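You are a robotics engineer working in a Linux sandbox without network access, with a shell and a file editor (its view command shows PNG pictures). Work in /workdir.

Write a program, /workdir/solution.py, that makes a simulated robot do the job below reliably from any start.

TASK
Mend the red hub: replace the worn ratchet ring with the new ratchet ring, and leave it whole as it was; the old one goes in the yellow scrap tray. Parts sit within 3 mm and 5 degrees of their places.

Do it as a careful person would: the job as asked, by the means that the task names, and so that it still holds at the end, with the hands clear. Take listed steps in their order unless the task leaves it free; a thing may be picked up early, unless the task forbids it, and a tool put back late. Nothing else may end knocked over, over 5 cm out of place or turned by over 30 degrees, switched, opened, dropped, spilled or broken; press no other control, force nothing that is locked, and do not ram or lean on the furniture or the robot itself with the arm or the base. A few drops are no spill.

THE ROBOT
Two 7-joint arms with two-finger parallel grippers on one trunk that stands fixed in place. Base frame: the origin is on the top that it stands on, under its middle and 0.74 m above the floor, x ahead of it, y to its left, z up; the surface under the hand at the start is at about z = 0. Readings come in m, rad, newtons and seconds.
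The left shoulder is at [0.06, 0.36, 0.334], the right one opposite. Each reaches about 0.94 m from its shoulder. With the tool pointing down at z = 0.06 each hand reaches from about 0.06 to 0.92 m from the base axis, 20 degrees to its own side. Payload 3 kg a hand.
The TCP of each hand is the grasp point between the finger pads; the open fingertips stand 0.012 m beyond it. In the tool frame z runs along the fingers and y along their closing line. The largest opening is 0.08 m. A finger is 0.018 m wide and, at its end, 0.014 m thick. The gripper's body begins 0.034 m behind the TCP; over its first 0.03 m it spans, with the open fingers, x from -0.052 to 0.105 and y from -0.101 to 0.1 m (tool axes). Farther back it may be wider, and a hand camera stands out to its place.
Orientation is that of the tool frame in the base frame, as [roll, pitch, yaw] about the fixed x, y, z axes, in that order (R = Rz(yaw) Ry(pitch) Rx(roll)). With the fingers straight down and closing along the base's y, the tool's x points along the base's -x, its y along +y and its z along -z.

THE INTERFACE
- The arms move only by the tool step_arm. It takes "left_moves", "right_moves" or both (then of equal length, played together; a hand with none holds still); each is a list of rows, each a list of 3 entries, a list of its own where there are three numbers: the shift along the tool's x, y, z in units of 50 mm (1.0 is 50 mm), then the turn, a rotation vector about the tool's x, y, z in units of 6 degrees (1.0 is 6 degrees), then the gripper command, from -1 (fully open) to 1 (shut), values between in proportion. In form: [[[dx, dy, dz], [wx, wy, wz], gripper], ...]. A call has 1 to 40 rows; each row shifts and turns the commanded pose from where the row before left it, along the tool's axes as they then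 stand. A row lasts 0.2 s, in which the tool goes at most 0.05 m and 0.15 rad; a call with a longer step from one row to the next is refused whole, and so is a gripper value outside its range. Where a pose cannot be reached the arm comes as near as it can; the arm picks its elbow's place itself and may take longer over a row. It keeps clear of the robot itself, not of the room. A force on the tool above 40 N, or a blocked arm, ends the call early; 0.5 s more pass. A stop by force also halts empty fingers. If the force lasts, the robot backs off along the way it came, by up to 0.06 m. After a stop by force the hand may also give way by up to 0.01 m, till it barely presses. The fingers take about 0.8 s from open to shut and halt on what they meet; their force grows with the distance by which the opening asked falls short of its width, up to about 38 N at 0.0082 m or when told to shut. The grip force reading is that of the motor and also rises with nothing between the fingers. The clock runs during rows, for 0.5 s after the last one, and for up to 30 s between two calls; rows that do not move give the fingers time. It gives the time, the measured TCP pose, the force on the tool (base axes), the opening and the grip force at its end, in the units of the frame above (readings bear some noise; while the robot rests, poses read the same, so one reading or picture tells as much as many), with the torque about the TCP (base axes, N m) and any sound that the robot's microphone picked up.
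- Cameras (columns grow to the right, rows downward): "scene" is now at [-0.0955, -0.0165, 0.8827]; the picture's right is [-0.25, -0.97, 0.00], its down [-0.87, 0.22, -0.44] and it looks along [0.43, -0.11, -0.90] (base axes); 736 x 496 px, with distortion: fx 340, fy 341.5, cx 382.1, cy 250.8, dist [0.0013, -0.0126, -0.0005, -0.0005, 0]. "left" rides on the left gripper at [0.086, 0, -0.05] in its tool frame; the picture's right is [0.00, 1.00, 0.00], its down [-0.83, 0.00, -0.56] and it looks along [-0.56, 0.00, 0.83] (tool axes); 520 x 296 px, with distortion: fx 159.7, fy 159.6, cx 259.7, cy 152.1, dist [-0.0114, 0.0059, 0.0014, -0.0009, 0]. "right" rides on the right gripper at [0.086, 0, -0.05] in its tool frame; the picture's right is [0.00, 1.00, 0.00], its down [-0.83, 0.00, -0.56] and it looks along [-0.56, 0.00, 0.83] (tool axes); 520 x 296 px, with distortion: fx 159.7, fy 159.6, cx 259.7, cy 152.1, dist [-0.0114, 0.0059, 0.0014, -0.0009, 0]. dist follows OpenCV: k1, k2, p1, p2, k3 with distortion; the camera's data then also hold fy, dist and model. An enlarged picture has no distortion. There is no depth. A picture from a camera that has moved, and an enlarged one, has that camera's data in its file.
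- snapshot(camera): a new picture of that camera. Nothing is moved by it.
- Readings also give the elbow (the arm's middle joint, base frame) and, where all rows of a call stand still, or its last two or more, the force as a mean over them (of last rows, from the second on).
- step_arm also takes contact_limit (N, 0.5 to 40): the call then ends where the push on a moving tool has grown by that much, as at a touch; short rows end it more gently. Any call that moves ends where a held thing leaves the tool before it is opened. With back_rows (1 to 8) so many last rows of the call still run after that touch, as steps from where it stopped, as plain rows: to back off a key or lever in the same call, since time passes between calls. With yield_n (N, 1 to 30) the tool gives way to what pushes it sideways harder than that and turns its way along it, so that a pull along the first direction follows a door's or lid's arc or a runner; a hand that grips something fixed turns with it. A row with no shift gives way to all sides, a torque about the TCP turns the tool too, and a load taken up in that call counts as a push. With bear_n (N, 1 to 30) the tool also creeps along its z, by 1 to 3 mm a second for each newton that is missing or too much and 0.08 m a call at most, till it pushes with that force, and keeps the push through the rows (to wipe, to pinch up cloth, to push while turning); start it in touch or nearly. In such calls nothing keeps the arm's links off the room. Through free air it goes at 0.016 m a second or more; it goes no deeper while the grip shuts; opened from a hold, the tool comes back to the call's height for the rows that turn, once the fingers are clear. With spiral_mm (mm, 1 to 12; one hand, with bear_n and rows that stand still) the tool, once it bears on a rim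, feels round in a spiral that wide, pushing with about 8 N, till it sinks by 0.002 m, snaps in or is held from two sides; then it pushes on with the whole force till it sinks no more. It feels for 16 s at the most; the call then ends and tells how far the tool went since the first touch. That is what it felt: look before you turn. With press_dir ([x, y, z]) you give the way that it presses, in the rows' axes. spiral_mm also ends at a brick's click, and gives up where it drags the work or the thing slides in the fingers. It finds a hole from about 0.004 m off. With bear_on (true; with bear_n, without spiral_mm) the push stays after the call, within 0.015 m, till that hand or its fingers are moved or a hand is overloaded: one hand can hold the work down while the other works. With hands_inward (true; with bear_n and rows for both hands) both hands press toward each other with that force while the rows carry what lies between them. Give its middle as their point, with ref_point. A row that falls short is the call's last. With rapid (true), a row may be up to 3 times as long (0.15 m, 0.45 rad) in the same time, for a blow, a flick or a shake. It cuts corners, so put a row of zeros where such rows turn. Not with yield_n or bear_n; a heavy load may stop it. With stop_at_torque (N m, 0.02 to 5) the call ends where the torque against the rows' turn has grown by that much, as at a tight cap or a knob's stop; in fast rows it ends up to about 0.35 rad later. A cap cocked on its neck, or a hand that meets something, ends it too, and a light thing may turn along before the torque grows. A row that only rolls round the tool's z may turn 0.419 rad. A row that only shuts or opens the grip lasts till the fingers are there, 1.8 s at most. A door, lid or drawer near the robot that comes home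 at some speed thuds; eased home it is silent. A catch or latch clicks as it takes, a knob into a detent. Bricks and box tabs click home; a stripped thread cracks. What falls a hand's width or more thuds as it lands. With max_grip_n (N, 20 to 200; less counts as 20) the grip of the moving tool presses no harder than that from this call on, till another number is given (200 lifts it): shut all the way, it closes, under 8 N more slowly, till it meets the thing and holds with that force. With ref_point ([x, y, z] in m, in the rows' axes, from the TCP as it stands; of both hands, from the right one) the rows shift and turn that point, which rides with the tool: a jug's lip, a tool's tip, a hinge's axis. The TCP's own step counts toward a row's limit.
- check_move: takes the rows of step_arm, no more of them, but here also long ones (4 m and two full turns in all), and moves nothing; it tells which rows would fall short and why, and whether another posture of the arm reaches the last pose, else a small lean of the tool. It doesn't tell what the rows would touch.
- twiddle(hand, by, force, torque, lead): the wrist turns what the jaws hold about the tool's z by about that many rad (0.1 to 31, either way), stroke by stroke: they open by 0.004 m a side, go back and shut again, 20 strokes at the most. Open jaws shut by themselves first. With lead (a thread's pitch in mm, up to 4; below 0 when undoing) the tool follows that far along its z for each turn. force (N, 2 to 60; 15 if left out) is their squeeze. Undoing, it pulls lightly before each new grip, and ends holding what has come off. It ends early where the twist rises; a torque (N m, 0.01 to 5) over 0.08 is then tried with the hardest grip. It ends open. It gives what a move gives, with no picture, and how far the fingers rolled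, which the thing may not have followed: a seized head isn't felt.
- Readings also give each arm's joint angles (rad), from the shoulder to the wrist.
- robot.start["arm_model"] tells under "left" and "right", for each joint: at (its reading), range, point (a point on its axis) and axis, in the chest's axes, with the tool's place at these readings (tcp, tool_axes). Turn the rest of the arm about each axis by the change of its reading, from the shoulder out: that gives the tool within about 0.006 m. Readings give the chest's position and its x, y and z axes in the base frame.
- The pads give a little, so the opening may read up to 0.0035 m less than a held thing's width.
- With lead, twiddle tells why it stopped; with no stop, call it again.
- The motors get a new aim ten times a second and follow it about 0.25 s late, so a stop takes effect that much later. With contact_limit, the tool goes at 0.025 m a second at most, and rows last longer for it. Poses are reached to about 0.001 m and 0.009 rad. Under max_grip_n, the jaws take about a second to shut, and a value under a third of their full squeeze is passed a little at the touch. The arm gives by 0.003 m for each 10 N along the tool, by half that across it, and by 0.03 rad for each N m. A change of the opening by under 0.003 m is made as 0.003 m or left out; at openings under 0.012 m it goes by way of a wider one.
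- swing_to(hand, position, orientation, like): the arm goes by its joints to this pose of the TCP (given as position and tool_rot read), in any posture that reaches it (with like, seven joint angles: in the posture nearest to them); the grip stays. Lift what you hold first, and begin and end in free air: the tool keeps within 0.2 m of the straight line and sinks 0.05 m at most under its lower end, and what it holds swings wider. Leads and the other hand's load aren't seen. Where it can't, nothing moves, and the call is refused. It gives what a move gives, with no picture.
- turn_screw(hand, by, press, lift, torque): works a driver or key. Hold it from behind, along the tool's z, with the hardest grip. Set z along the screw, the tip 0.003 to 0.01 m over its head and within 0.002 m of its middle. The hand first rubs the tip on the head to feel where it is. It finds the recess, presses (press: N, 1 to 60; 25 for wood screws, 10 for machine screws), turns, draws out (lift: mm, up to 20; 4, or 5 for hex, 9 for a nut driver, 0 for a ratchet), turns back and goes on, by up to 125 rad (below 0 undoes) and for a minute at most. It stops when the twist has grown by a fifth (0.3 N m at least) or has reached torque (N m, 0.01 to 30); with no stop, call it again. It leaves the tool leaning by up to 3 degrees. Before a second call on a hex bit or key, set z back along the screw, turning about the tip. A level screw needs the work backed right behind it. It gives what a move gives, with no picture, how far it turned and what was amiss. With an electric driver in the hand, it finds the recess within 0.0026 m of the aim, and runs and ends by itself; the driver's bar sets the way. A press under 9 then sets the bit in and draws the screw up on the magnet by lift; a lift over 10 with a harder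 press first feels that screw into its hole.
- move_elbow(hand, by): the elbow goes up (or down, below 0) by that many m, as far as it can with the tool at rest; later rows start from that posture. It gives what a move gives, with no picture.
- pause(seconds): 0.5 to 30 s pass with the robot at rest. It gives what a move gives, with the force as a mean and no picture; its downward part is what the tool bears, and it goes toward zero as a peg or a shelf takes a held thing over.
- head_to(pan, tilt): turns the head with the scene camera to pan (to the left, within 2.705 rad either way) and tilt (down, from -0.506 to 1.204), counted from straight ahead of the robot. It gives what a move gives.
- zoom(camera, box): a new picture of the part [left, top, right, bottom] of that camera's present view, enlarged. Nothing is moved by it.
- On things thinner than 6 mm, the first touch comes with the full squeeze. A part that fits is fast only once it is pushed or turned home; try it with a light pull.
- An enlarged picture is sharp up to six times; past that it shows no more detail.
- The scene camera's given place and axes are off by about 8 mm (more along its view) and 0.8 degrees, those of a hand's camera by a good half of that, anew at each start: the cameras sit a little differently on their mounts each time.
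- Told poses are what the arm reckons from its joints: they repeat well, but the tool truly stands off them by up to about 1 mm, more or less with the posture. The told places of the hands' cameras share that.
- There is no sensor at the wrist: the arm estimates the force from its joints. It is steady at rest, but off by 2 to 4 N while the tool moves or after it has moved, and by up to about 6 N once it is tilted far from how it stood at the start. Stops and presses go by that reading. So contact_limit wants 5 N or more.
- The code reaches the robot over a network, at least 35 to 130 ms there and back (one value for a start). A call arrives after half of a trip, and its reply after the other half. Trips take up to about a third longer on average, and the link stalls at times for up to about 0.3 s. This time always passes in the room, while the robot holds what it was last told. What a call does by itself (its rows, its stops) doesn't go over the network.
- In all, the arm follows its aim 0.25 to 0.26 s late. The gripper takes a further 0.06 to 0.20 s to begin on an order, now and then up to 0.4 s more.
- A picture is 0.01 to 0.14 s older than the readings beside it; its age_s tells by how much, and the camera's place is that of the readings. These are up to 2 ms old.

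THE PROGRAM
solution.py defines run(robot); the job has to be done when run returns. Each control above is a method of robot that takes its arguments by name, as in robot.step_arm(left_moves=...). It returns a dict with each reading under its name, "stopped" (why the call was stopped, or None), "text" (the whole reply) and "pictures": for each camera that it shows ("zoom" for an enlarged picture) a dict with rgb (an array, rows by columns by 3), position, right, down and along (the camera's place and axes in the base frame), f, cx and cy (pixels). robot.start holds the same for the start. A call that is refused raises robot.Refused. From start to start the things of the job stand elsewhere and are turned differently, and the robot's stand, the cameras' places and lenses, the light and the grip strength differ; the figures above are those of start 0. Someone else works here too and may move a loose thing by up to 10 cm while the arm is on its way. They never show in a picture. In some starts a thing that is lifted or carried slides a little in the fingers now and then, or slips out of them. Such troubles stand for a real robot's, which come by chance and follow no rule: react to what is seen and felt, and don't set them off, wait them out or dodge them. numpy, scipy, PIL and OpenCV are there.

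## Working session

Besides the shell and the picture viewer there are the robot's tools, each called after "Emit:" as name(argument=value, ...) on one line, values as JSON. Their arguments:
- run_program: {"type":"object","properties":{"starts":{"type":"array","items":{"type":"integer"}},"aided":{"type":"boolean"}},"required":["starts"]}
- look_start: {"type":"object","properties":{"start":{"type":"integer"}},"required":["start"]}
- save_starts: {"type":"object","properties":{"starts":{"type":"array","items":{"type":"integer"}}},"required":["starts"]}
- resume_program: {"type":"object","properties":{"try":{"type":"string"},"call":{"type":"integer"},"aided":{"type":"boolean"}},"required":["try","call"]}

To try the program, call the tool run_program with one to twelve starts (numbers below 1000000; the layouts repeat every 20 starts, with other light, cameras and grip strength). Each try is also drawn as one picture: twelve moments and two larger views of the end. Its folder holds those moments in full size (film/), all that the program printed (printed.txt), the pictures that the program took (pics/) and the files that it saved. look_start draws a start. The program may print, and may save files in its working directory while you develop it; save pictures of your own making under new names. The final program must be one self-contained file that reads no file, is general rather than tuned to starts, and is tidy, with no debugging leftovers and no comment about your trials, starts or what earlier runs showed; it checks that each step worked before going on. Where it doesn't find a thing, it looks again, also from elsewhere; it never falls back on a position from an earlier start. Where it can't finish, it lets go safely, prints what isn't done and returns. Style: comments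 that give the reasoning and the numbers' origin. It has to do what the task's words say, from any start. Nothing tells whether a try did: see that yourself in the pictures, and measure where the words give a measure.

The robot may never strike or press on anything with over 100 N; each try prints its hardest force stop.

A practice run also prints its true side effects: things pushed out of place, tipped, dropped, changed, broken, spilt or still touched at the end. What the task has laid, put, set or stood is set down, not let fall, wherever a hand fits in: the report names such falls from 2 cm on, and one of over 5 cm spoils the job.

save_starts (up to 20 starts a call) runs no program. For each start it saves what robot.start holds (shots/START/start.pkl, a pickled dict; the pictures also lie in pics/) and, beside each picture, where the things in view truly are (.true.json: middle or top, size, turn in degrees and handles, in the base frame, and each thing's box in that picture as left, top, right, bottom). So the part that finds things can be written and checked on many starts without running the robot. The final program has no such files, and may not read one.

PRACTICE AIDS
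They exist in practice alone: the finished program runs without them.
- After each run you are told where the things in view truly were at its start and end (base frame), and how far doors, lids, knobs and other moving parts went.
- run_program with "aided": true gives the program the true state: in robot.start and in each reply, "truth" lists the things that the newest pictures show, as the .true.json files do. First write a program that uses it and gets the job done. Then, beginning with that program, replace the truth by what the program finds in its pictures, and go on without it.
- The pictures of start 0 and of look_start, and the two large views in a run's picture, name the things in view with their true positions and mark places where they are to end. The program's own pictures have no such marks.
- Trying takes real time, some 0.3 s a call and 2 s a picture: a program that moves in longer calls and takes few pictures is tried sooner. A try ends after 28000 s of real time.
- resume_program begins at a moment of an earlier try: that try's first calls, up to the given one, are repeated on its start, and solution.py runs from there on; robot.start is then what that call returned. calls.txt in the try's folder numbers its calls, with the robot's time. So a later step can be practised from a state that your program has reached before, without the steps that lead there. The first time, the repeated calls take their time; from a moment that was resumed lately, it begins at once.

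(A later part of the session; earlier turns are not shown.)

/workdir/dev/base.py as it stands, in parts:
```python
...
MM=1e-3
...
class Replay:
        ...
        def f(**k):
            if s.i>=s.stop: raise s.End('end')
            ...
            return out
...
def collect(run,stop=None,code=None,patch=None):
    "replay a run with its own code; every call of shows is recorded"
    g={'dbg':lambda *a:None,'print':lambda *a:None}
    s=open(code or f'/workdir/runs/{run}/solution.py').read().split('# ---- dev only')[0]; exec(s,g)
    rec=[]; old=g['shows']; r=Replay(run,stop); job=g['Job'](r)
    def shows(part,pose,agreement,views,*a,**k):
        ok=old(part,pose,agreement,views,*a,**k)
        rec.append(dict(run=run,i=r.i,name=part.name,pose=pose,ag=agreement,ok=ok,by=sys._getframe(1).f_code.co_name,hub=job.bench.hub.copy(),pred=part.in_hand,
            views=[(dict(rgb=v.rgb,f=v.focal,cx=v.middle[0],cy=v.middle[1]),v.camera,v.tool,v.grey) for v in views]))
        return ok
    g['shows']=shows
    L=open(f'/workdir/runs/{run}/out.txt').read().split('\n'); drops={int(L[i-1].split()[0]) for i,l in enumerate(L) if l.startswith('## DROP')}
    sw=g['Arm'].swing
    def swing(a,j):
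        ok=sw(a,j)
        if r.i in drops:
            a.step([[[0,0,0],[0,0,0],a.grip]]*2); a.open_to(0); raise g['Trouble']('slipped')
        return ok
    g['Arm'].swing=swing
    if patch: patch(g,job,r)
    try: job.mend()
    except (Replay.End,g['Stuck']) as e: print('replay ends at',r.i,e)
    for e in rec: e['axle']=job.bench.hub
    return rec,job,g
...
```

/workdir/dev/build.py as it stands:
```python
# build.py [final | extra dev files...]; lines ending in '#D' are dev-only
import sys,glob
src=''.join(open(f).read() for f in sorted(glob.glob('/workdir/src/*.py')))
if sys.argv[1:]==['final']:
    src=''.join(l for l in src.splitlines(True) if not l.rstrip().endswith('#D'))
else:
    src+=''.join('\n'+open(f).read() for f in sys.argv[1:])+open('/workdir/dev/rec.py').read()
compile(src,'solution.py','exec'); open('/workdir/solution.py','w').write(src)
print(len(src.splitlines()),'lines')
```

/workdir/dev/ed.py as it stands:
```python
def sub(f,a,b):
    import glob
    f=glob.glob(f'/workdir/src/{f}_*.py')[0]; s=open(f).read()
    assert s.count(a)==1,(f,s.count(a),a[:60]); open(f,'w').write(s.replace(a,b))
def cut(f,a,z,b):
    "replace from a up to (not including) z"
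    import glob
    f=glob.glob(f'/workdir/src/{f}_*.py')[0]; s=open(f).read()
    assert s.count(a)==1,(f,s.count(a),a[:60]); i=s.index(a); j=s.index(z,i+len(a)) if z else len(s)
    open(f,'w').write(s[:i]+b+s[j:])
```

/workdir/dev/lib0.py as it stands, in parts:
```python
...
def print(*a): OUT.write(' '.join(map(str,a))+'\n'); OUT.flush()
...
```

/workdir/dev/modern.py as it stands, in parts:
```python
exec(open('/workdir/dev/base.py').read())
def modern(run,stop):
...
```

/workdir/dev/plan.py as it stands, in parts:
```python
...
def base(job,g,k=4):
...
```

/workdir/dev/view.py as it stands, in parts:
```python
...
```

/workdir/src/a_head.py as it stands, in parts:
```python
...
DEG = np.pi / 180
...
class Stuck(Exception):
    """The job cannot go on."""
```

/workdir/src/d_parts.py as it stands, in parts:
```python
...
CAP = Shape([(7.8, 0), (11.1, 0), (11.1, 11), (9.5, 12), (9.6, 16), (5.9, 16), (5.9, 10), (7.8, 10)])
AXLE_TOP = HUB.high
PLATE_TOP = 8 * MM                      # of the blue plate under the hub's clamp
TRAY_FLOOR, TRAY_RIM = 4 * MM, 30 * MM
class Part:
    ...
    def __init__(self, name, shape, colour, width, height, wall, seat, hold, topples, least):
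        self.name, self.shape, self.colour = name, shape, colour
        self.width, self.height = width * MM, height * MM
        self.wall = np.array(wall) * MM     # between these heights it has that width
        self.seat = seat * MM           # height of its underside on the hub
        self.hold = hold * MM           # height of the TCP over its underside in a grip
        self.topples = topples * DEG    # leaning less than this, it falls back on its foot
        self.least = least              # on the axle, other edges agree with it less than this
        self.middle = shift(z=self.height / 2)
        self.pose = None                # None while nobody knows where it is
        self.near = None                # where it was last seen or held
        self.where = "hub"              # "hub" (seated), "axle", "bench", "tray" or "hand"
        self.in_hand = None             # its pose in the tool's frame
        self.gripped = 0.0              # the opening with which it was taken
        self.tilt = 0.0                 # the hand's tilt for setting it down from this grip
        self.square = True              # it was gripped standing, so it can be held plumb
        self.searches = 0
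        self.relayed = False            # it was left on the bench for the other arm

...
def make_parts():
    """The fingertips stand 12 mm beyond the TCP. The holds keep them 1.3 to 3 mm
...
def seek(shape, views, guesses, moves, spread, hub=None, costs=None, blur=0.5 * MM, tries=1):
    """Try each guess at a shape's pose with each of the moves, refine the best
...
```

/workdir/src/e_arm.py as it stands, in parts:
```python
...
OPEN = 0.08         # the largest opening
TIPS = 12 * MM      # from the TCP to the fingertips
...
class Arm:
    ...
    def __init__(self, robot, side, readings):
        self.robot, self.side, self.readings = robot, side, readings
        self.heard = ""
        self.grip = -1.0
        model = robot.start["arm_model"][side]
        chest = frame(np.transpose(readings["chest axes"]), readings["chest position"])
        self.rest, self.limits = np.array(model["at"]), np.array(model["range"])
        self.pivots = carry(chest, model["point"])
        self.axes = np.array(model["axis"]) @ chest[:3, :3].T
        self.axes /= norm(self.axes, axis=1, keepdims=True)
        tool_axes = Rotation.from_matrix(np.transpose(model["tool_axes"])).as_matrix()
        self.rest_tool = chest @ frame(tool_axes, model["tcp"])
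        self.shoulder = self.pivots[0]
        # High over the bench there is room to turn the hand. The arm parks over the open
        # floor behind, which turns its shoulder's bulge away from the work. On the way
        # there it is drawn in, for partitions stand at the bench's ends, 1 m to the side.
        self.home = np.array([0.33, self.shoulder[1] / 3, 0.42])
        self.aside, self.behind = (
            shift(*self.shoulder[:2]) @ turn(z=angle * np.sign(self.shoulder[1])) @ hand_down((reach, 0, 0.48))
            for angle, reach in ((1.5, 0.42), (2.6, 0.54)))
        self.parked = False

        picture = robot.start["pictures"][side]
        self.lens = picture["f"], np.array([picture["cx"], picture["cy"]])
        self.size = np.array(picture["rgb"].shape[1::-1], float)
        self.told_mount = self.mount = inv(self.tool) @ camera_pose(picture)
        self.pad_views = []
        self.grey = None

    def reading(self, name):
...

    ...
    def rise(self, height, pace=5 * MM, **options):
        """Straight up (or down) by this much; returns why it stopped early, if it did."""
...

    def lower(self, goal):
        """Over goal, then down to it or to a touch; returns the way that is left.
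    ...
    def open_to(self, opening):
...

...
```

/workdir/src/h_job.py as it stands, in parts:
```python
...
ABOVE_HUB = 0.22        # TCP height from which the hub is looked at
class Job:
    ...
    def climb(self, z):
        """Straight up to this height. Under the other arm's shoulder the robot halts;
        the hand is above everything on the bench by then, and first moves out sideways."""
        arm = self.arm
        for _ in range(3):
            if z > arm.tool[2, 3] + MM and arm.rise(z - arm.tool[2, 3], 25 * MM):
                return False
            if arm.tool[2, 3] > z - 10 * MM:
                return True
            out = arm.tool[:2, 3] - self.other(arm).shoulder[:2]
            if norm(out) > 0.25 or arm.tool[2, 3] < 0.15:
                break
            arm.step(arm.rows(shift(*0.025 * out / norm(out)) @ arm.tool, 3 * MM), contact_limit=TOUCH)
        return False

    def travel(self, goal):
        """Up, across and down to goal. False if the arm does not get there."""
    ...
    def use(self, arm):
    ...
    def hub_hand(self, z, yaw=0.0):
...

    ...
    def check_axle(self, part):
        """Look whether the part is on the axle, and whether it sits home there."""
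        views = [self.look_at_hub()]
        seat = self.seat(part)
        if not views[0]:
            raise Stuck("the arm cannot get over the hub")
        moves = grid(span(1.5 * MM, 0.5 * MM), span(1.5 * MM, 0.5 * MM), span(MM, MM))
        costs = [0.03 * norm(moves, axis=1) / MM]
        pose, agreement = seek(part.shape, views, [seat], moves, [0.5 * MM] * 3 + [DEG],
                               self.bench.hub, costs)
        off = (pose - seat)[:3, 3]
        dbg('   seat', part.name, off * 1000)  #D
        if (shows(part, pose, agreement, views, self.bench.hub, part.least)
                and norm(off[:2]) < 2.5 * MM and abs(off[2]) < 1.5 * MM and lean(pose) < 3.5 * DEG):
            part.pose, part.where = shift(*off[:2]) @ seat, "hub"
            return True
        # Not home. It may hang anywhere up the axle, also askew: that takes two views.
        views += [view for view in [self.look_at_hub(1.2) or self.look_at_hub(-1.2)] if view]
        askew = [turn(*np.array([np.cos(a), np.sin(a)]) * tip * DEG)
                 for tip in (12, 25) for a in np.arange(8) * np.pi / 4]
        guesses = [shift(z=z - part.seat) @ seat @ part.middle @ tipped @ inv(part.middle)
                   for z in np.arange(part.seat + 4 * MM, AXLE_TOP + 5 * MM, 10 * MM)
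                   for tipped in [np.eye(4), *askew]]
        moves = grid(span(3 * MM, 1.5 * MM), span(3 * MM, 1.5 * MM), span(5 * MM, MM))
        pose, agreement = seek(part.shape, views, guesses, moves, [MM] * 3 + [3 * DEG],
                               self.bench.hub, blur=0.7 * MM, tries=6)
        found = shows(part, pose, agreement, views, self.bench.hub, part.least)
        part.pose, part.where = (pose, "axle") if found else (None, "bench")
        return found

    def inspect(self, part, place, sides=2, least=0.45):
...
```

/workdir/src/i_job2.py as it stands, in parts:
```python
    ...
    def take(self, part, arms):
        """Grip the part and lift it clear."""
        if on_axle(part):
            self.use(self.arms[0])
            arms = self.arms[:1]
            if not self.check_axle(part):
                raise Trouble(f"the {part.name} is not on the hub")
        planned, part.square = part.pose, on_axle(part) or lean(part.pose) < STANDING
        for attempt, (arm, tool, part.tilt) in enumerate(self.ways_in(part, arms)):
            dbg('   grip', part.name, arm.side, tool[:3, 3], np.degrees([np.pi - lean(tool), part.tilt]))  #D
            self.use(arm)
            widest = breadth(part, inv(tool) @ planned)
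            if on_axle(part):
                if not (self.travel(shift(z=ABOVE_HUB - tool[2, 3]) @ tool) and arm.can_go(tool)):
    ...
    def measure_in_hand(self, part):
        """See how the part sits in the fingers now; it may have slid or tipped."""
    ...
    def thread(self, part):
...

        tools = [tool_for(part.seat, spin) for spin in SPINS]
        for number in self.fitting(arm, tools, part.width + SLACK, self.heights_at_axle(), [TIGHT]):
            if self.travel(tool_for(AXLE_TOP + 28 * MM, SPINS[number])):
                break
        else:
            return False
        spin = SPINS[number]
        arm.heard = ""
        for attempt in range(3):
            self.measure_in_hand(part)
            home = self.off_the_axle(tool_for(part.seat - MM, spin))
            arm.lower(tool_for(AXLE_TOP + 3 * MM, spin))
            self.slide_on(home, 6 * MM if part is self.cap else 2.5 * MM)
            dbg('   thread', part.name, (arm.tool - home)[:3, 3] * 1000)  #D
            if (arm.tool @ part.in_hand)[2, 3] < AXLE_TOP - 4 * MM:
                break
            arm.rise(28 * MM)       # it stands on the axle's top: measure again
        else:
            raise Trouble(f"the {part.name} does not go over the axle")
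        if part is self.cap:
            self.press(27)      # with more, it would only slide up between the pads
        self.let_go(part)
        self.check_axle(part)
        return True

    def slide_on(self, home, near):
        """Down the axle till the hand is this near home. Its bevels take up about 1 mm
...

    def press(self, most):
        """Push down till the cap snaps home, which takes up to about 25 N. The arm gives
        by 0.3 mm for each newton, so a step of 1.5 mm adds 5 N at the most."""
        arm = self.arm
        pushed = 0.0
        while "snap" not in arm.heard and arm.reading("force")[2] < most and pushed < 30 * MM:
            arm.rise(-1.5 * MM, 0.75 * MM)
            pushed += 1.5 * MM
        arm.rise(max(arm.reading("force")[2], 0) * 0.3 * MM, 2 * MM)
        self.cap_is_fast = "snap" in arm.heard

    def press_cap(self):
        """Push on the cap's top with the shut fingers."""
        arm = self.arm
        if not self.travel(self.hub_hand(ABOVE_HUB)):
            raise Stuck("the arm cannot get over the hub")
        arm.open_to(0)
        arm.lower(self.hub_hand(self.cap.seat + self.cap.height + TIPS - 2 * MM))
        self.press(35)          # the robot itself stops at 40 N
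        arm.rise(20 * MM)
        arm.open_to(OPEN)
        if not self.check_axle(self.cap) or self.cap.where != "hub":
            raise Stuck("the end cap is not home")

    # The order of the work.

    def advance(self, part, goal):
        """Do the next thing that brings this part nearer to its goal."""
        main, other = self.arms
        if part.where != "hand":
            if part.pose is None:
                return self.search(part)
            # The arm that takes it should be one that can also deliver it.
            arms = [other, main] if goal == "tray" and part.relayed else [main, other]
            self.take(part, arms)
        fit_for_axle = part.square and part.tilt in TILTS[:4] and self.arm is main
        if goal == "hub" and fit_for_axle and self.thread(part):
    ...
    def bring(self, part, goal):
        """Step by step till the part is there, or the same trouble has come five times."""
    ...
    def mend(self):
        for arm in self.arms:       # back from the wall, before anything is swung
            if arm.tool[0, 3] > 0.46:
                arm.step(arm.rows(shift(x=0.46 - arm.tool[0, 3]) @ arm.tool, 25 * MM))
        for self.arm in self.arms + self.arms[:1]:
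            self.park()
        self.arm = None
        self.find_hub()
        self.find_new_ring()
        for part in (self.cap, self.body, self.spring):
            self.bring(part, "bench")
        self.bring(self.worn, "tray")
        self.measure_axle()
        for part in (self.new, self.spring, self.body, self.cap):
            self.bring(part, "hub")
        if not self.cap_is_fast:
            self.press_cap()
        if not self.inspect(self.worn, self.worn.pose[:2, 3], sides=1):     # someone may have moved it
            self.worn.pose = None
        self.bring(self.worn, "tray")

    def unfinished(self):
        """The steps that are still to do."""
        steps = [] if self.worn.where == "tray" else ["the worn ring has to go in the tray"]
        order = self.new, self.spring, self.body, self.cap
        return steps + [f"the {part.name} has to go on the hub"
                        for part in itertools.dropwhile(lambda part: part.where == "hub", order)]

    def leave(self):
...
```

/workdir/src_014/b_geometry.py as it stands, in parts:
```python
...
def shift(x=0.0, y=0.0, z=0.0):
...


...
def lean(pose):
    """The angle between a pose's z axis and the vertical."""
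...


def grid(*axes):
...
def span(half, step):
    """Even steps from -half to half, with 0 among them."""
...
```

View /workdir/m.png

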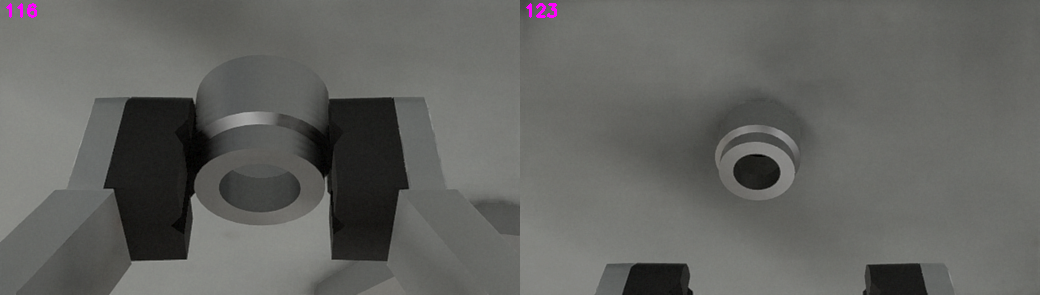

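Emit:
run_program(starts=[25,27,28,29,30,31,32,36])

```text
start 25: the program ran to its end; ended at 620 s after 493 calls; force stops 0; side effects: none; picture: runs/023_start25/film.png
truly, at the start (base frame, m): new ratchet ring middle [0.168, -0.006, 0.005], turned 180.0 degrees; black freehub body middle [0.26, 0.085, 0.14], turned -90.0 degrees; axle end cap middle [0.26, 0.085, 0.168], turned -90.0 degrees; scrap top [0.37, -0.06, 0.004], turned -90.0 degrees; hub service leaflet middle [0.557, 0.004, 0.133], turned -83.0 degrees; cassette leaflet middle [0.584, -0.455, 0.133], turned -90.0 degrees; bike computer middle [0.44, 0.34, 0.009], turned -90.0 degrees; twenty-one-tooth sprocket middle [0.282, -0.225, 0.054], turned 180.0 degrees; yellow scrap tray middle [0.37, -0.06, 0.015], turned -90.0 degrees; sprocket cluster middle [0.28, -0.306, 0.072], turned 90.0 degrees; seventeen-tooth sprocket middle [0.281, -0.185, 0.046], turned 180.0 degrees; fifteen-tooth sprocket middle [0.28, -0.264, 0.042], turned -90.0 degrees
truly, at the end (base frame, m): black freehub body middle [0.26, 0.085, 0.14], turned -89.0 degrees; axle end cap middle [0.26, 0.085, 0.168], turned -90.0 degrees; worn ratchet ring middle [0.368, -0.059, 0.009], turned -90.0 degrees; scrap top [0.37, -0.06, 0.004], turned -90.0 degrees
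the spring is no longer where it was
looking for the spring
the part slipped out of the fingers
looking for the freehub body
The hub is mended, and the worn ring lies in the scrap tray.

start 27: the program ran to its end; ended at 1054 s after 783 calls; force stops 0; side effects: none; picture: runs/023_start27/film.png
truly, at the start (base frame, m): new ratchet ring middle [0.4, 0.105, 0.005], turned -89.0 degrees; black freehub body middle [0.31, 0.035, 0.14], turned -90.0 degrees; axle end cap middle [0.31, 0.035, 0.168], turned -90.0 degrees; scrap top [0.42, -0.11, 0.004], turned -90.0 degrees; hub service leaflet middle [0.606, -0.044, 0.133], turned -85.0 degrees; bike computer middle [0.49, 0.29, 0.009], turned -90.0 degrees; twenty-one-tooth sprocket middle [0.332, -0.275, 0.054], turned 180.0 degrees; seventeen-tooth sprocket middle [0.331, -0.235, 0.046], turned 180.0 degrees; sprocket cluster middle [0.33, -0.356, 0.072], turned 90.0 degrees; short silver riser middle [0.38, 0.29, 0.005], turned -90.0 degrees; fifteen-tooth sprocket middle [0.33, -0.314, 0.042], turned -90.0 degrees; yellow scrap tray middle [0.42, -0.11, 0.015], turned -90.0 degrees; grey arm pad middle [0.39, 0.377, 0.011], turned -90.0 degrees
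truly, at the end (base frame, m): new ratchet ring middle [0.31, 0.035, 0.124], turned -73.0 degrees; black freehub body middle [0.31, 0.035, 0.14], turned 67.0 degrees; axle end cap middle [0.31, 0.035, 0.17], turned -105.0 degrees; worn ratchet ring middle [0.417, -0.108, 0.009], turned -90.0 degrees; scrap top [0.42, -0.11, 0.004], turned -90.0 degrees
the part slipped out of the fingers
looking for the freehub body
the part slipped out of the fingers
looking for the new ring
looking for the freehub body
the part slipped out of the fingers
looking for the freehub body
the freehub body is no longer where it was
looking for the freehub body
The hub is mended, and the worn ring lies in the scrap tray.

start 28: the program ran to its end; ended at 501 s after 356 calls; force stops 0; side effects: none; picture: runs/023_start28/film.png
truly, at the start (base frame, m): new ratchet ring middle [0.331, -0.07, 0.005], turned -160.0 degrees; black freehub body middle [0.31, -0.215, 0.14], turned -90.0 degrees; axle end cap middle [0.31, -0.215, 0.168], turned -90.0 degrees; scrap top [0.42, -0.36, 0.004], turned -90.0 degrees; sprocket cluster middle [0.33, -0.606, 0.072], turned 90.0 degrees; twenty-one-tooth sprocket middle [0.332, -0.525, 0.054], turned 180.0 degrees; seventeen-tooth sprocket middle [0.331, -0.485, 0.046], turned 180.0 degrees; bike computer middle [0.49, 0.04, 0.009], turned -90.0 degrees; fifteen-tooth sprocket middle [0.33, -0.564, 0.042], turned -90.0 degrees; hub service leaflet middle [0.615, -0.271, 0.133], turned -85.0 degrees; short silver riser middle [0.38, 0.04, 0.005], turned -90.0 degrees; nineteen-tooth sprocket middle [0.332, -0.645, 0.05], turned 180.0 degrees; grey arm pad middle [0.39, 0.127, 0.011], turned -90.0 degrees; sprocket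 holder middle [0.33, -0.565, 0.019], turned -90.0 degrees; yellow scrap tray middle [0.42, -0.36, 0.015], turned -90.0 degrees; tall red riser middle [0.26, 0.04, 0.01], turned -90.0 degrees
truly, at the end (base frame, m): new ratchet ring middle [0.31, -0.215, 0.124], turned -160.0 degrees; black freehub body middle [0.31, -0.215, 0.14], turned -90.0 degrees; axle end cap middle [0.31, -0.215, 0.17], turned -90.0 degrees; worn ratchet ring middle [0.412, -0.335, 0.009], turned -135.0 degrees; scrap top [0.42, -0.36, 0.004], turned -90.0 degrees
The hub is mended, and the worn ring lies in the scrap tray.

start 29: the program ran to its end; ended at 529 s after 384 calls; force stops 0; side effects: none; picture: runs/023_start29/film.png
truly, at the start (base frame, m): new ratchet ring middle [0.2, -0.145, 0.005], turned 51.0 degrees; black freehub body middle [0.31, -0.215, 0.14], turned -90.0 degrees; axle end cap middle [0.31, -0.215, 0.168], turned -90.0 degrees; scrap top [0.42, -0.36, 0.004], turned -90.0 degrees; bike computer middle [0.49, 0.04, 0.009], turned -90.0 degrees; hub service leaflet middle [0.588, -0.293, 0.133], turned -91.0 degrees; twenty-one-tooth sprocket middle [0.332, -0.525, 0.054], turned 180.0 degrees; sprocket cluster middle [0.33, -0.606, 0.072], turned 90.0 degrees; seventeen-tooth sprocket middle [0.331, -0.485, 0.046], turned 180.0 degrees; short silver riser middle [0.38, 0.04, 0.005], turned -90.0 degrees; fifteen-tooth sprocket middle [0.33, -0.564, 0.042], turned -90.0 degrees; grey arm pad middle [0.39, 0.127, 0.011], turned -90.0 degrees; nineteen-tooth sprocket middle [0.332, -0.645, 0.05], turned 180.0 degrees; yellow scrap tray middle [0.42, -0.36, 0.015], turned -90.0 degrees
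truly, at the end (base frame, m): black freehub body middle [0.31, -0.215, 0.14], turned -76.0 degrees; axle end cap middle [0.31, -0.215, 0.168], turned -90.0 degrees; worn ratchet ring middle [0.401, -0.34, 0.009], turned -83.0 degrees; scrap top [0.42, -0.36, 0.004], turned -90.0 degrees
the part slipped out of the fingers
looking for the spring
The hub is mended, and the worn ring lies in the scrap tray.

start 30: the program ran to its end; ended at 565 s after 366 calls; force stops 0; side effects: none; picture: runs/023_start30/film.png
truly, at the start (base frame, m): new ratchet ring middle [0.189, -0.042, 0.005], turned 88.0 degrees; black freehub body middle [0.31, -0.115, 0.14], turned -90.0 degrees; axle end cap middle [0.31, -0.115, 0.168], turned -90.0 degrees; scrap top [0.42, -0.26, 0.004], turned -90.0 degrees; sprocket cluster middle [0.33, -0.506, 0.072], turned 90.0 degrees; hub service leaflet middle [0.633, -0.121, 0.133], turned -90.0 degrees; twenty-one-tooth sprocket middle [0.332, -0.425, 0.054], turned 180.0 degrees; seventeen-tooth sprocket middle [0.331, -0.385, 0.046], turned 180.0 degrees; bike computer middle [0.49, 0.14, 0.009], turned -90.0 degrees; fifteen-tooth sprocket middle [0.33, -0.464, 0.042], turned -90.0 degrees; nineteen-tooth sprocket middle [0.332, -0.545, 0.05], turned 180.0 degrees; short silver riser middle [0.38, 0.14, 0.005], turned -90.0 degrees; sprocket holder middle [0.33, -0.465, 0.019], turned -90.0 degrees; cassette leaflet middle [0.634, -0.655, 0.133], turned -90.0 degrees; grey arm pad middle [0.39, 0.227, 0.011], turned -90.0 degrees; yellow scrap tray middle [0.42, -0.26, 0.015], turned -90.0 degrees
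truly, at the end (base frame, m): black freehub body middle [0.31, -0.115, 0.14], turned -90.0 degrees; axle end cap middle [0.31, -0.115, 0.168], turned -87.0 degrees; worn ratchet ring middle [0.416, -0.26, 0.009], turned -90.0 degrees; scrap top [0.42, -0.26, 0.004], turned -90.0 degrees
The hub is mended, and the worn ring lies in the scrap tray.

start 31: the program ran to its end; ended at 957 s after 704 calls; force stops 0; side effects: none; picture: runs/023_start31/film.png
truly, at the start (base frame, m): new ratchet ring middle [0.26, -0.046, 0.005], turned -178.0 degrees; black freehub body middle [0.31, 0.035, 0.14], turned -90.0 degrees; axle end cap middle [0.31, 0.035, 0.168], turned -90.0 degrees; scrap top [0.42, -0.11, 0.004], turned -90.0 degrees; hub service leaflet middle [0.626, -0.059, 0.133], turned -89.0 degrees; twenty-one-tooth sprocket middle [0.332, -0.275, 0.054], turned 180.0 degrees; seventeen-tooth sprocket middle [0.331, -0.235, 0.046], turned 180.0 degrees; sprocket cluster middle [0.33, -0.356, 0.072], turned 90.0 degrees; fifteen-tooth sprocket middle [0.33, -0.314, 0.042], turned -90.0 degrees; bike computer middle [0.49, 0.29, 0.009], turned -90.0 degrees; yellow scrap tray middle [0.42, -0.11, 0.015], turned -90.0 degrees; nineteen-tooth sprocket middle [0.332, -0.395, 0.05], turned 180.0 degrees; short silver riser middle [0.38, 0.29, 0.005], turned -90.0 degrees; sprocket holder middle [0.33, -0.315, 0.019], turned -90.0 degrees; grey arm pad middle [0.39, 0.377, 0.011], turned -90.0 degrees; cassette leaflet middle [0.634, -0.505, 0.133], turned -90.0 degrees
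truly, at the end (base frame, m): black freehub body middle [0.31, 0.035, 0.14], turned 64.0 degrees; axle end cap middle [0.31, 0.035, 0.168], turned -103.0 degrees; worn ratchet ring middle [0.417, -0.108, 0.009], turned -95.0 degrees; scrap top [0.42, -0.11, 0.004], turned -90.0 degrees
the part slipped out of the fingers
looking for the freehub body
the part slipped out of the fingers
looking for the freehub body
looking for the freehub body
the part slipped out of the fingers
looking for the freehub body
The hub is mended, and the worn ring lies in the scrap tray.

start 32: the program ran to its end; ended at 526 s after 356 calls; force stops 0; side effects: none; picture: runs/023_start32/film.png
truly, at the start (base frame, m): new ratchet ring middle [0.352, -0.008, 0.005], turned 110.0 degrees; black freehub body middle [0.31, -0.115, 0.14], turned -90.0 degrees; axle end cap middle [0.31, -0.115, 0.168], turned -90.0 degrees; scrap top [0.42, -0.26, 0.004], turned -90.0 degrees; hub service leaflet middle [0.587, -0.17, 0.133], turned -90.0 degrees; sprocket cluster middle [0.33, -0.506, 0.072], turned 90.0 degrees; twenty-one-tooth sprocket middle [0.332, -0.425, 0.054], turned 180.0 degrees; seventeen-tooth sprocket middle [0.331, -0.385, 0.046], turned 180.0 degrees; fifteen-tooth sprocket middle [0.33, -0.465, 0.042], turned -90.0 degrees; nineteen-tooth sprocket middle [0.332, -0.545, 0.05], turned 180.0 degrees; bike computer middle [0.49, 0.14, 0.009], turned -90.0 degrees; sprocket holder middle [0.33, -0.465, 0.019], turned -90.0 degrees; short silver riser middle [0.38, 0.14, 0.005], turned -90.0 degrees; yellow scrap tray middle [0.42, -0.26, 0.015], turned -90.0 degrees
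truly, at the end (base frame, m): new ratchet ring middle [0.31, -0.115, 0.124], turned 79.0 degrees; black freehub body middle [0.31, -0.115, 0.14], turned -90.0 degrees; axle end cap middle [0.31, -0.115, 0.168], turned -90.0 degrees; worn ratchet ring middle [0.418, -0.26, 0.009], turned -90.0 degrees; scrap top [0.42, -0.26, 0.004], turned -90.0 degrees
The hub is mended, and the worn ring lies in the scrap tray.

start 36: the program ran to its end; ended at 488 s after 353 calls; force stops 0; side effects: none; picture: runs/023_start36/film.png
truly, at the start (base frame, m): new ratchet ring middle [0.19, -0.135, 0.005], turned -43.0 degrees; black freehub body middle [0.31, -0.165, 0.14], turned -90.0 degrees; axle end cap middle [0.31, -0.165, 0.168], turned -90.0 degrees; scrap top [0.42, -0.31, 0.004], turned -90.0 degrees; hub service leaflet middle [0.609, -0.199, 0.133], turned -88.0 degrees; sprocket cluster middle [0.33, -0.556, 0.072], turned 90.0 degrees; twenty-one-tooth sprocket middle [0.332, -0.475, 0.054], turned 180.0 degrees; seventeen-tooth sprocket middle [0.331, -0.435, 0.046], turned 180.0 degrees; bike computer middle [0.49, 0.09, 0.009], turned -90.0 degrees; fifteen-tooth sprocket middle [0.33, -0.514, 0.042], turned -90.0 degrees; nineteen-tooth sprocket middle [0.332, -0.595, 0.05], turned 180.0 degrees; short silver riser middle [0.38, 0.09, 0.005], turned -90.0 degrees; sprocket holder middle [0.33, -0.515, 0.019], turned -90.0 degrees
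truly, at the end (base frame, m): black freehub body middle [0.31, -0.165, 0.14], turned -90.0 degrees; axle end cap middle [0.31, -0.165, 0.168], turned -91.0 degrees; worn ratchet ring middle [0.417, -0.312, 0.009], turned -90.0 degrees; scrap top [0.42, -0.31, 0.004], turned -90.0 degrees
The hub is mended, and the worn ring lies in the scrap tray.
```

```bash
cd /workdir && for s in 27 28; do n=$(grep -n "thread end cap" runs/023_start$s/out.txt | tail -1 | cut -d: -f1); sed -n "$((n-5)),$((n+45))p" runs/023_start$s/out.txt | cut -c1-150 | sed 's/\[[-0-9., ]*\] *\(heard.*\|stop.*\)\?$/\1/' | grep -v swing | head -44; echo; done; grep -h "seat end cap" runs/02[123]*/out.txt | awk '{print $NF}' | tr '\n' ' '
```

```text
   shows end cap 0.721 0.7928 [0.3105 0.0352 0.1969] 0.136
  752 step_ r 1014 [0.3111, 0.0345, 0.1993] [-0.2, -0.2, 0.1] 0.021 
  753 step_ r 1016 [0.3112, 0.0345, 0.1921] [0.4, 0.7, -0.5] 0.021 
  754 step_ r 1017 [0.3104, 0.0353, 0.1863] [0.6, -0.5, 0.2] 0.021 
  755 step_ r 1019 [0.3109, 0.0354, 0.1762] [-0.5, -0.3, 4.4] 0.021 
   thread end cap 
  756 step_ r 1020 [0.311, 0.0354, 0.1761] [-2.2, -2.7, 9.9] 0.021 
  757 step_ r 1021 [0.3109, 0.0355, 0.1761] [-0.3, -2.8, 11.8] 0.021 
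  758 step_ r 1022 [0.311, 0.0355, 0.1758] [-3.7, -5.2, 16.9] 0.021 
  759 step_ r 1023 [0.3111, 0.0354, 0.1752] [-1.4, -5.4, 17.7] 0.021 
  760 step_ r 1024 [0.311, 0.0353, 0.1734] [-1.3, -6.1, 18.0] 0.021 
  761 step_ r 1026 [0.3111, 0.0353, 0.1727] [-1.6, -6.4, 18.2] 0.021 
  762 step_ r 1027 [0.3111, 0.0353, 0.1717] [-2.2, -7.0, 20.5] 0.021 
  763 step_ r 1028 [0.311, 0.0351, 0.1714] [-2.8, -7.9, 24.2] 0.021 heard: snap
  764 step_ r 1029 [0.311, 0.0351, 0.1714] [1.0, -1.9, 7.2] 0.021 
  765 step_ r 1031 [0.311, 0.0351, 0.1717] [0.8, 1.5, 1.1] 0.0339 heard: pop
  766 step_ r 1033 [0.31, 0.0352, 0.2135] [0.1, -0.6, 0.7] 0.0339 
  767 step_ r 1034 [0.31, 0.0353, 0.2209] [-0.4, 0.9, 0.1] 0.0339 
  769 zoom
   seat end cap 
   shows end cap 0.7676 0.9893 [0.311  0.0351 0.1599] 0.1935
  773 step_ r 1039 [0.4106, -0.1078, 0.0796] [2.5, 0.8, -0.7] 0.0339 
  774 step_ r 1040 [0.4105, -0.1077, 0.0796] [1.5, 0.3, -0.6] 0.0798 
  775 zoom
   identify 1 0.76/0
   shows worn ring 0.7576 0.6973 [ 0.4169 -0.1081  0.0031] 0.03604
  776 zoom
   in tray 1
## The hub is mended, and the worn ring lies in the scrap tray.
  777 step_ r 1044 [0.4088, -0.1091, 0.4816] [0.2, -0.1, -0.2] 0.0798 
## cpu 113.2 calls 784

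   shows end cap 0.6841 0.7648 [ 0.3099 -0.2147  0.1976] 0.06808
  316 step_ l 449.3 [0.3091, -0.2141, 0.2] [-1.4, -0.2, -0.6] 0.0212 
  317 step_ l 450.9 [0.3093, -0.2151, 0.192] [1.1, -0.4, -0.6] 0.0212 
  318 step_ l 451.9 [0.31, -0.215, 0.188] [-0.9, 0.1, -2.6] 0.0212 
  319 step_ l 453.9 [0.3101, -0.2154, 0.1766] [0.7, 1.6, 2.9] 0.0212 
   thread end cap 
  320 step_ l 455 [0.3102, -0.2154, 0.1766] [-0.2, 3.6, 6.9] 0.0212 
  321 step_ l 456.2 [0.3102, -0.2154, 0.1765] [-0.6, 4.5, 8.8] 0.0212 
  322 step_ l 457.3 [0.3102, -0.2154, 0.1765] [-1.2, 6.2, 12.8] 0.0212 
  323 step_ l 458.5 [0.3102, -0.2154, 0.1765] [-1.7, 7.1, 14.8] 0.0212 
  324 step_ l 459.7 [0.3104, -0.2155, 0.1759] [-1.8, 8.2, 17.1] 0.0212 
  325 step_ l 460.8 [0.3104, -0.2153, 0.1743] [-1.9, 7.3, 16.9] 0.0212 
  326 step_ l 462 [0.3105, -0.2153, 0.1738] [-0.4, 7.7, 18.1] 0.0212 
  327 step_ l 463.2 [0.3106, -0.2152, 0.1721] [-1.3, 8.0, 18.8] 0.0212 heard: snap
  328 step_ l 464.4 [0.3106, -0.2153, 0.1722] [1.5, 1.6, 6.7] 0.0212 heard: pop
  329 step_ l 466.4 [0.3104, -0.2152, 0.1731] [1.3, 0.6, -0.8] 0.0342 
  330 step_ l 468.2 [0.3102, -0.2152, 0.2132] [0.2, -0.6, -1.1] 0.0342 
  331 step_ l 469 [0.31, -0.2145, 0.2197] [0.6, -0.6, -0.5] 0.0342 
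  333 zoom
   seat end cap 
   shows end cap 0.7327 0.9532 [ 0.3102 -0.2151  0.1611] 0.09927
  338 step_ l 475.7 [0.4084, -0.3361, 0.0799] [1.3, -1.7, 0.3] 0.0342 
  339 step_ l 476.9 [0.4084, -0.3362, 0.0805] [2.0, -2.1, 0.4] 0.08 
  340 zoom
   identify 1 0.65/0
   shows worn ring 0.6514 0.5553 [ 0.4131 -0.3355  0.0033] 0.04424
  341 zoom
   in tray 1
## The hub is mended, and the worn ring lies in the scrap tray.
  342 step_ l 479.8 [0.4084, -0.3359, 0.27] [0.0, -1.4, -0.2] 0.08 
  349 step_ l 488.4 [0.3294, 0.1198, 0.4802] [-0.7, -1.6, -1.3] 0.08 
## cpu 33.99 calls 357

0.0164] ] -0.1295] 0.0833] -0.0523] 1.1011] -0.0515] 0.2703] 1.1693] 0.0628] 0.1706] 1.1847] 0.1309] 0.2016] 0.1248] -0.1063] 0.1024] 0.1144] -0.0802] 0.1542] 0.0399] 0.1347] 0.0184] 0.3257] 0.2253] ] 0.0176] 0.1391] 0.1679] 0.2002] 0.4799] 0.1342] 1.1126] 0.0022] -0.0123] 0.0267] ] 0.0149] -0.0584] ] 0.0127] -0.0166] -0.0706] 
```

```bash
cd /workdir && python3 - <<'E'
exec(open('dev/ed.py').read())
cut('i','    def press(self, most):','    # The order of the work.','''    def press_cap(self):
        """Push the cap home with the shut fingers, for a grip can pull it out again as it
        opens. It snaps in at up to about 25 N, and the robot itself stops at 40 N. The arm
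        gives by 0.3 mm for each newton, so a step of 1.5 mm adds 5 N at the most."""
        arm, cap = self.arms[0], self.cap
        for _ in range(3):
            self.bring(cap, "hub")
            self.use(arm)
            if not self.travel(self.hub_hand(ABOVE_HUB)):
                raise Stuck("the arm cannot get over the hub")
            arm.open_to(0)
            arm.heard = ""
            arm.lower(self.hub_hand(cap.seat + cap.height + TIPS - 2 * MM))
            for _ in range(20):
                if "snap" in arm.heard or arm.reading("force")[2] > 34:
                    break
                arm.rise(-1.5 * MM, 0.75 * MM)
            arm.rise(14 * MM, 2 * MM)
            arm.open_to(OPEN)
            if self.check_axle(cap) and cap.proud < LOOSE / 2 and not arm.heard.endswith("pop"):
                self.cap_is_fast = True
                return
        raise Stuck("the end cap does not stay home")

''')
sub('i','''        if part is self.cap:
            self.press(27)      # with more, it would only slide up between the pads
''','')
sub('i','''        arm.heard = ""
        for attempt in range(3):
            self.measure_in_hand(part)''','''        for _ in range(3):
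            self.measure_in_hand(part)''')
sub('i','self.slide_on(home, 6 * MM if part is self.cap else 2.5 * MM)','self.slide_on(home, 2.5 * MM + LOOSE * (part is self.cap))')
sub('i','''        if not self.cap_is_fast:
            self.press_cap()
''','''        self.press_cap()
''')
sub('i','''        return steps + [f"the {part.name} has to go on the hub"
                        for part in itertools.dropwhile(lambda part: part.where == "hub", order)]
''','''        steps += [f"the {part.name} has to go on the hub"
                  for part in itertools.dropwhile(lambda part: part.where == "hub", order)]
        return steps + ([] if self.cap_is_fast else ["the end cap has to be pressed home"])
''')
sub('h','''        moves = grid(span(1.5 * MM, 0.5 * MM), span(1.5 * MM, 0.5 * MM), span(MM, MM))
        costs = [0.03 * norm(moves, axis=1) / MM]
''','''        play = LOOSE * (part is self.cap)
        moves = grid(span(1.5 * MM, 0.5 * MM), span(1.5 * MM, 0.5 * MM), np.arange(-MM, 1.5 * MM + play, MM))
        costs = [0.03 * norm(moves - moves.clip(0, [0, 0, play]), axis=1) / MM]
''')
sub('h','''        dbg('   seat', part.name, off * 1000)  #D
        if (shows(part, pose, agreement, views, self.bench.hub, part.least)
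                and norm(off[:2]) < 2.5 * MM and abs(off[2]) < 1.5 * MM and lean(pose) < 3.5 * DEG):
''','''        part.proud = off[2]
        dbg('   seat', part.name, off * 1000)  #D
        if (shows(part, pose, agreement, views, self.bench.hub, part.least) and lean(pose) < 3.5 * DEG
                and norm(off[:2]) < 2.5 * MM and -1.5 * MM < part.proud < 1.5 * MM + play):
''')
sub('h','''        part.pose, part.where = (pose, "axle") if found else (None, "bench")
''','''        part.pose, part.where = (pose, "axle") if found else (None, "bench")
        part.proud = np.inf
''')
sub('d','''        self.gripped = 0.0 ''','''        self.proud = 0.0                # how far over its seat it was last seen
        self.gripped = 0.0 ''')
sub('d','''PLATE_TOP = ''','''LOOSE = 1.6 * MM                        # until it is pressed home, the cap stands this much higher
PLATE_TOP = ''')
E
grep -h -o "heard: .*" runs/023*/out.txt | sort | uniq -c
cat > /tmp/p1.py <<'E'
exec(open('/workdir/dev/base.py').read())
import re
for run in sorted(glob.glob('/workdir/runs/02[123]*'))[int(sys.argv[1])::2]:
    run=run.split('/')[-1]; L=open(f'/workdir/runs/{run}/out.txt').read().split('\n')
    rec,job,g=collect(run)
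    dbg=lambda *a:None
    exec(''.join(open(f).read() for f in sorted(glob.glob('/workdir/src/[a-g]*.py'))))
    cap=make_parts()[0]; out=[]
    for e in rec:
        if e['name']=='end cap' and e['by']=='check_axle' and len(e['views'])==1:
            views=list(map(mk,e['views'])); seat=e['hub']@shift(z=.16); play=LOOSE
            moves=grid(span(1.5*MM,.5*MM),span(1.5*MM,.5*MM),np.arange(-MM,1.5*MM+play,MM))
            costs=[0.03*norm(moves-moves.clip(0,[0,0,play]),axis=1)/MM]
            pose,ag=seek(CAP,views,[seat],moves,[.5*MM]*3+[DEG],e['hub'],costs)
            out.append('%.2f/%.2f(%.2f)'%((e['pose']-seat)[2,3]*1000,(pose-seat)[2,3]*1000,ag))
    print(run,*out,flush=True)
E
(python3 /tmp/p1.py 0 > /tmp/c0.txt 2>&1 &) ; timeout 570 python3 /tmp/p1.py 1 > /tmp/c1.txt 2>&1; cat /tmp/c0.txt /tmp/c1.txt | sort
```

```text
     10 heard: pop
      8 heard: snap
      3 heard: thud
      1 heard: thud, thud
021_start33 0.02/0.02(0.76) 0.09/0.09(0.76)
021_start34 -0.13/-0.13(0.74) 0.08/0.08(0.74)
021_start35 -0.05/-0.05(0.75) 1.10/1.10(0.75) -0.05/-0.05(0.75)
021_start37 0.27/0.82(0.75) 1.17/1.17(0.76) 0.06/0.06(0.76)
022_start20 0.17/0.17(0.77) 1.18/1.18(0.76) 0.13/0.13(0.78)
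022_start21 0.20/0.20(0.73) 0.12/0.91(0.72)
022_start22 -0.11/-0.11(0.76) 0.10/0.10(0.77)
022_start23 0.11/0.11(0.75) -0.08/-0.08(0.75)
022_start24 0.15/0.15(0.77) 0.04/0.80(0.78)
022_start26 0.13/0.13(0.80) 0.02/0.02(0.80)
022_start38 0.33/0.33(0.76) 0.23/0.23(0.75)
022_start39 0.11/0.11(0.78) 0.02/0.02(0.77)
023_start25 0.14/0.94(0.72) 0.17/0.17(0.74)
023_start27 0.20/0.80(0.77) 0.48/1.27(0.76)
023_start28 0.13/0.13(0.76) 1.11/1.86(0.72)
023_start29 0.00/0.00(0.73) -0.01/-0.01(0.72)
023_start30 0.03/0.03(0.75) 0.05/0.05(0.77)
023_start32 0.02/0.02(0.70) 0.01/0.01(0.71)
```

```bash
cd /workdir && python3 - <<'E'
exec(open('dev/ed.py').read())
sub('h','''        costs = [0.03 * norm(moves - moves.clip(0, [0, 0, play]), axis=1) / MM]
''','''        costs = [0.03 * norm(moves, axis=1) / MM]
''')
sub('h','''        part.proud = off[2]
''','')
sub('h','-1.5 * MM < part.proud < 1.5 * MM + play','-1.5 * MM < off[2] < 1.5 * MM + play')
sub('h','''        part.proud = np.inf
''','')
sub('d','''        self.proud = 0.0                # how far over its seat it was last seen
''','')
sub('i','''            arm.heard = ""
            arm.lower(self.hub_hand(cap.seat''','''            snaps = arm.heard.count("snap")
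            arm.lower(self.hub_hand(cap.seat''')
sub('i','''if "snap" in arm.heard or arm.reading''','''if arm.heard.count("snap") > snaps or arm.reading''')
sub('i','''            if self.check_axle(cap) and cap.proud < LOOSE / 2 and not arm.heard.endswith("pop"):
                self.cap_is_fast = True
                return
''','''            self.check_axle(cap)
            # A picture hardly tells loose from fast, but coming loose makes a pop.
            self.cap_is_fast = cap.where == "hub" and arm.heard.rfind("snap") > arm.heard.rfind("pop")
            if self.cap_is_fast:
                return
''')
sub('e','''        self.heard = ""
''','''        self.heard = ""         # all sounds so far, in their order
''')
E
sed -i "s/^DROP_P=.*/DROP_P={'end cap':.3,'freehub body':.3,'spring':.3,'worn ring':.15,'new ring':.45}/" dev/drop.py; cat dev/drop.py | tail -3; python3 dev/build.py dev/drop.py
```

```text
Arm.swing=_sw
DROP_N=1
DROP_P={'end cap':.3,'freehub body':.3,'spring':.3,'worn ring':.15,'new ring':.45}
1960 lines
```

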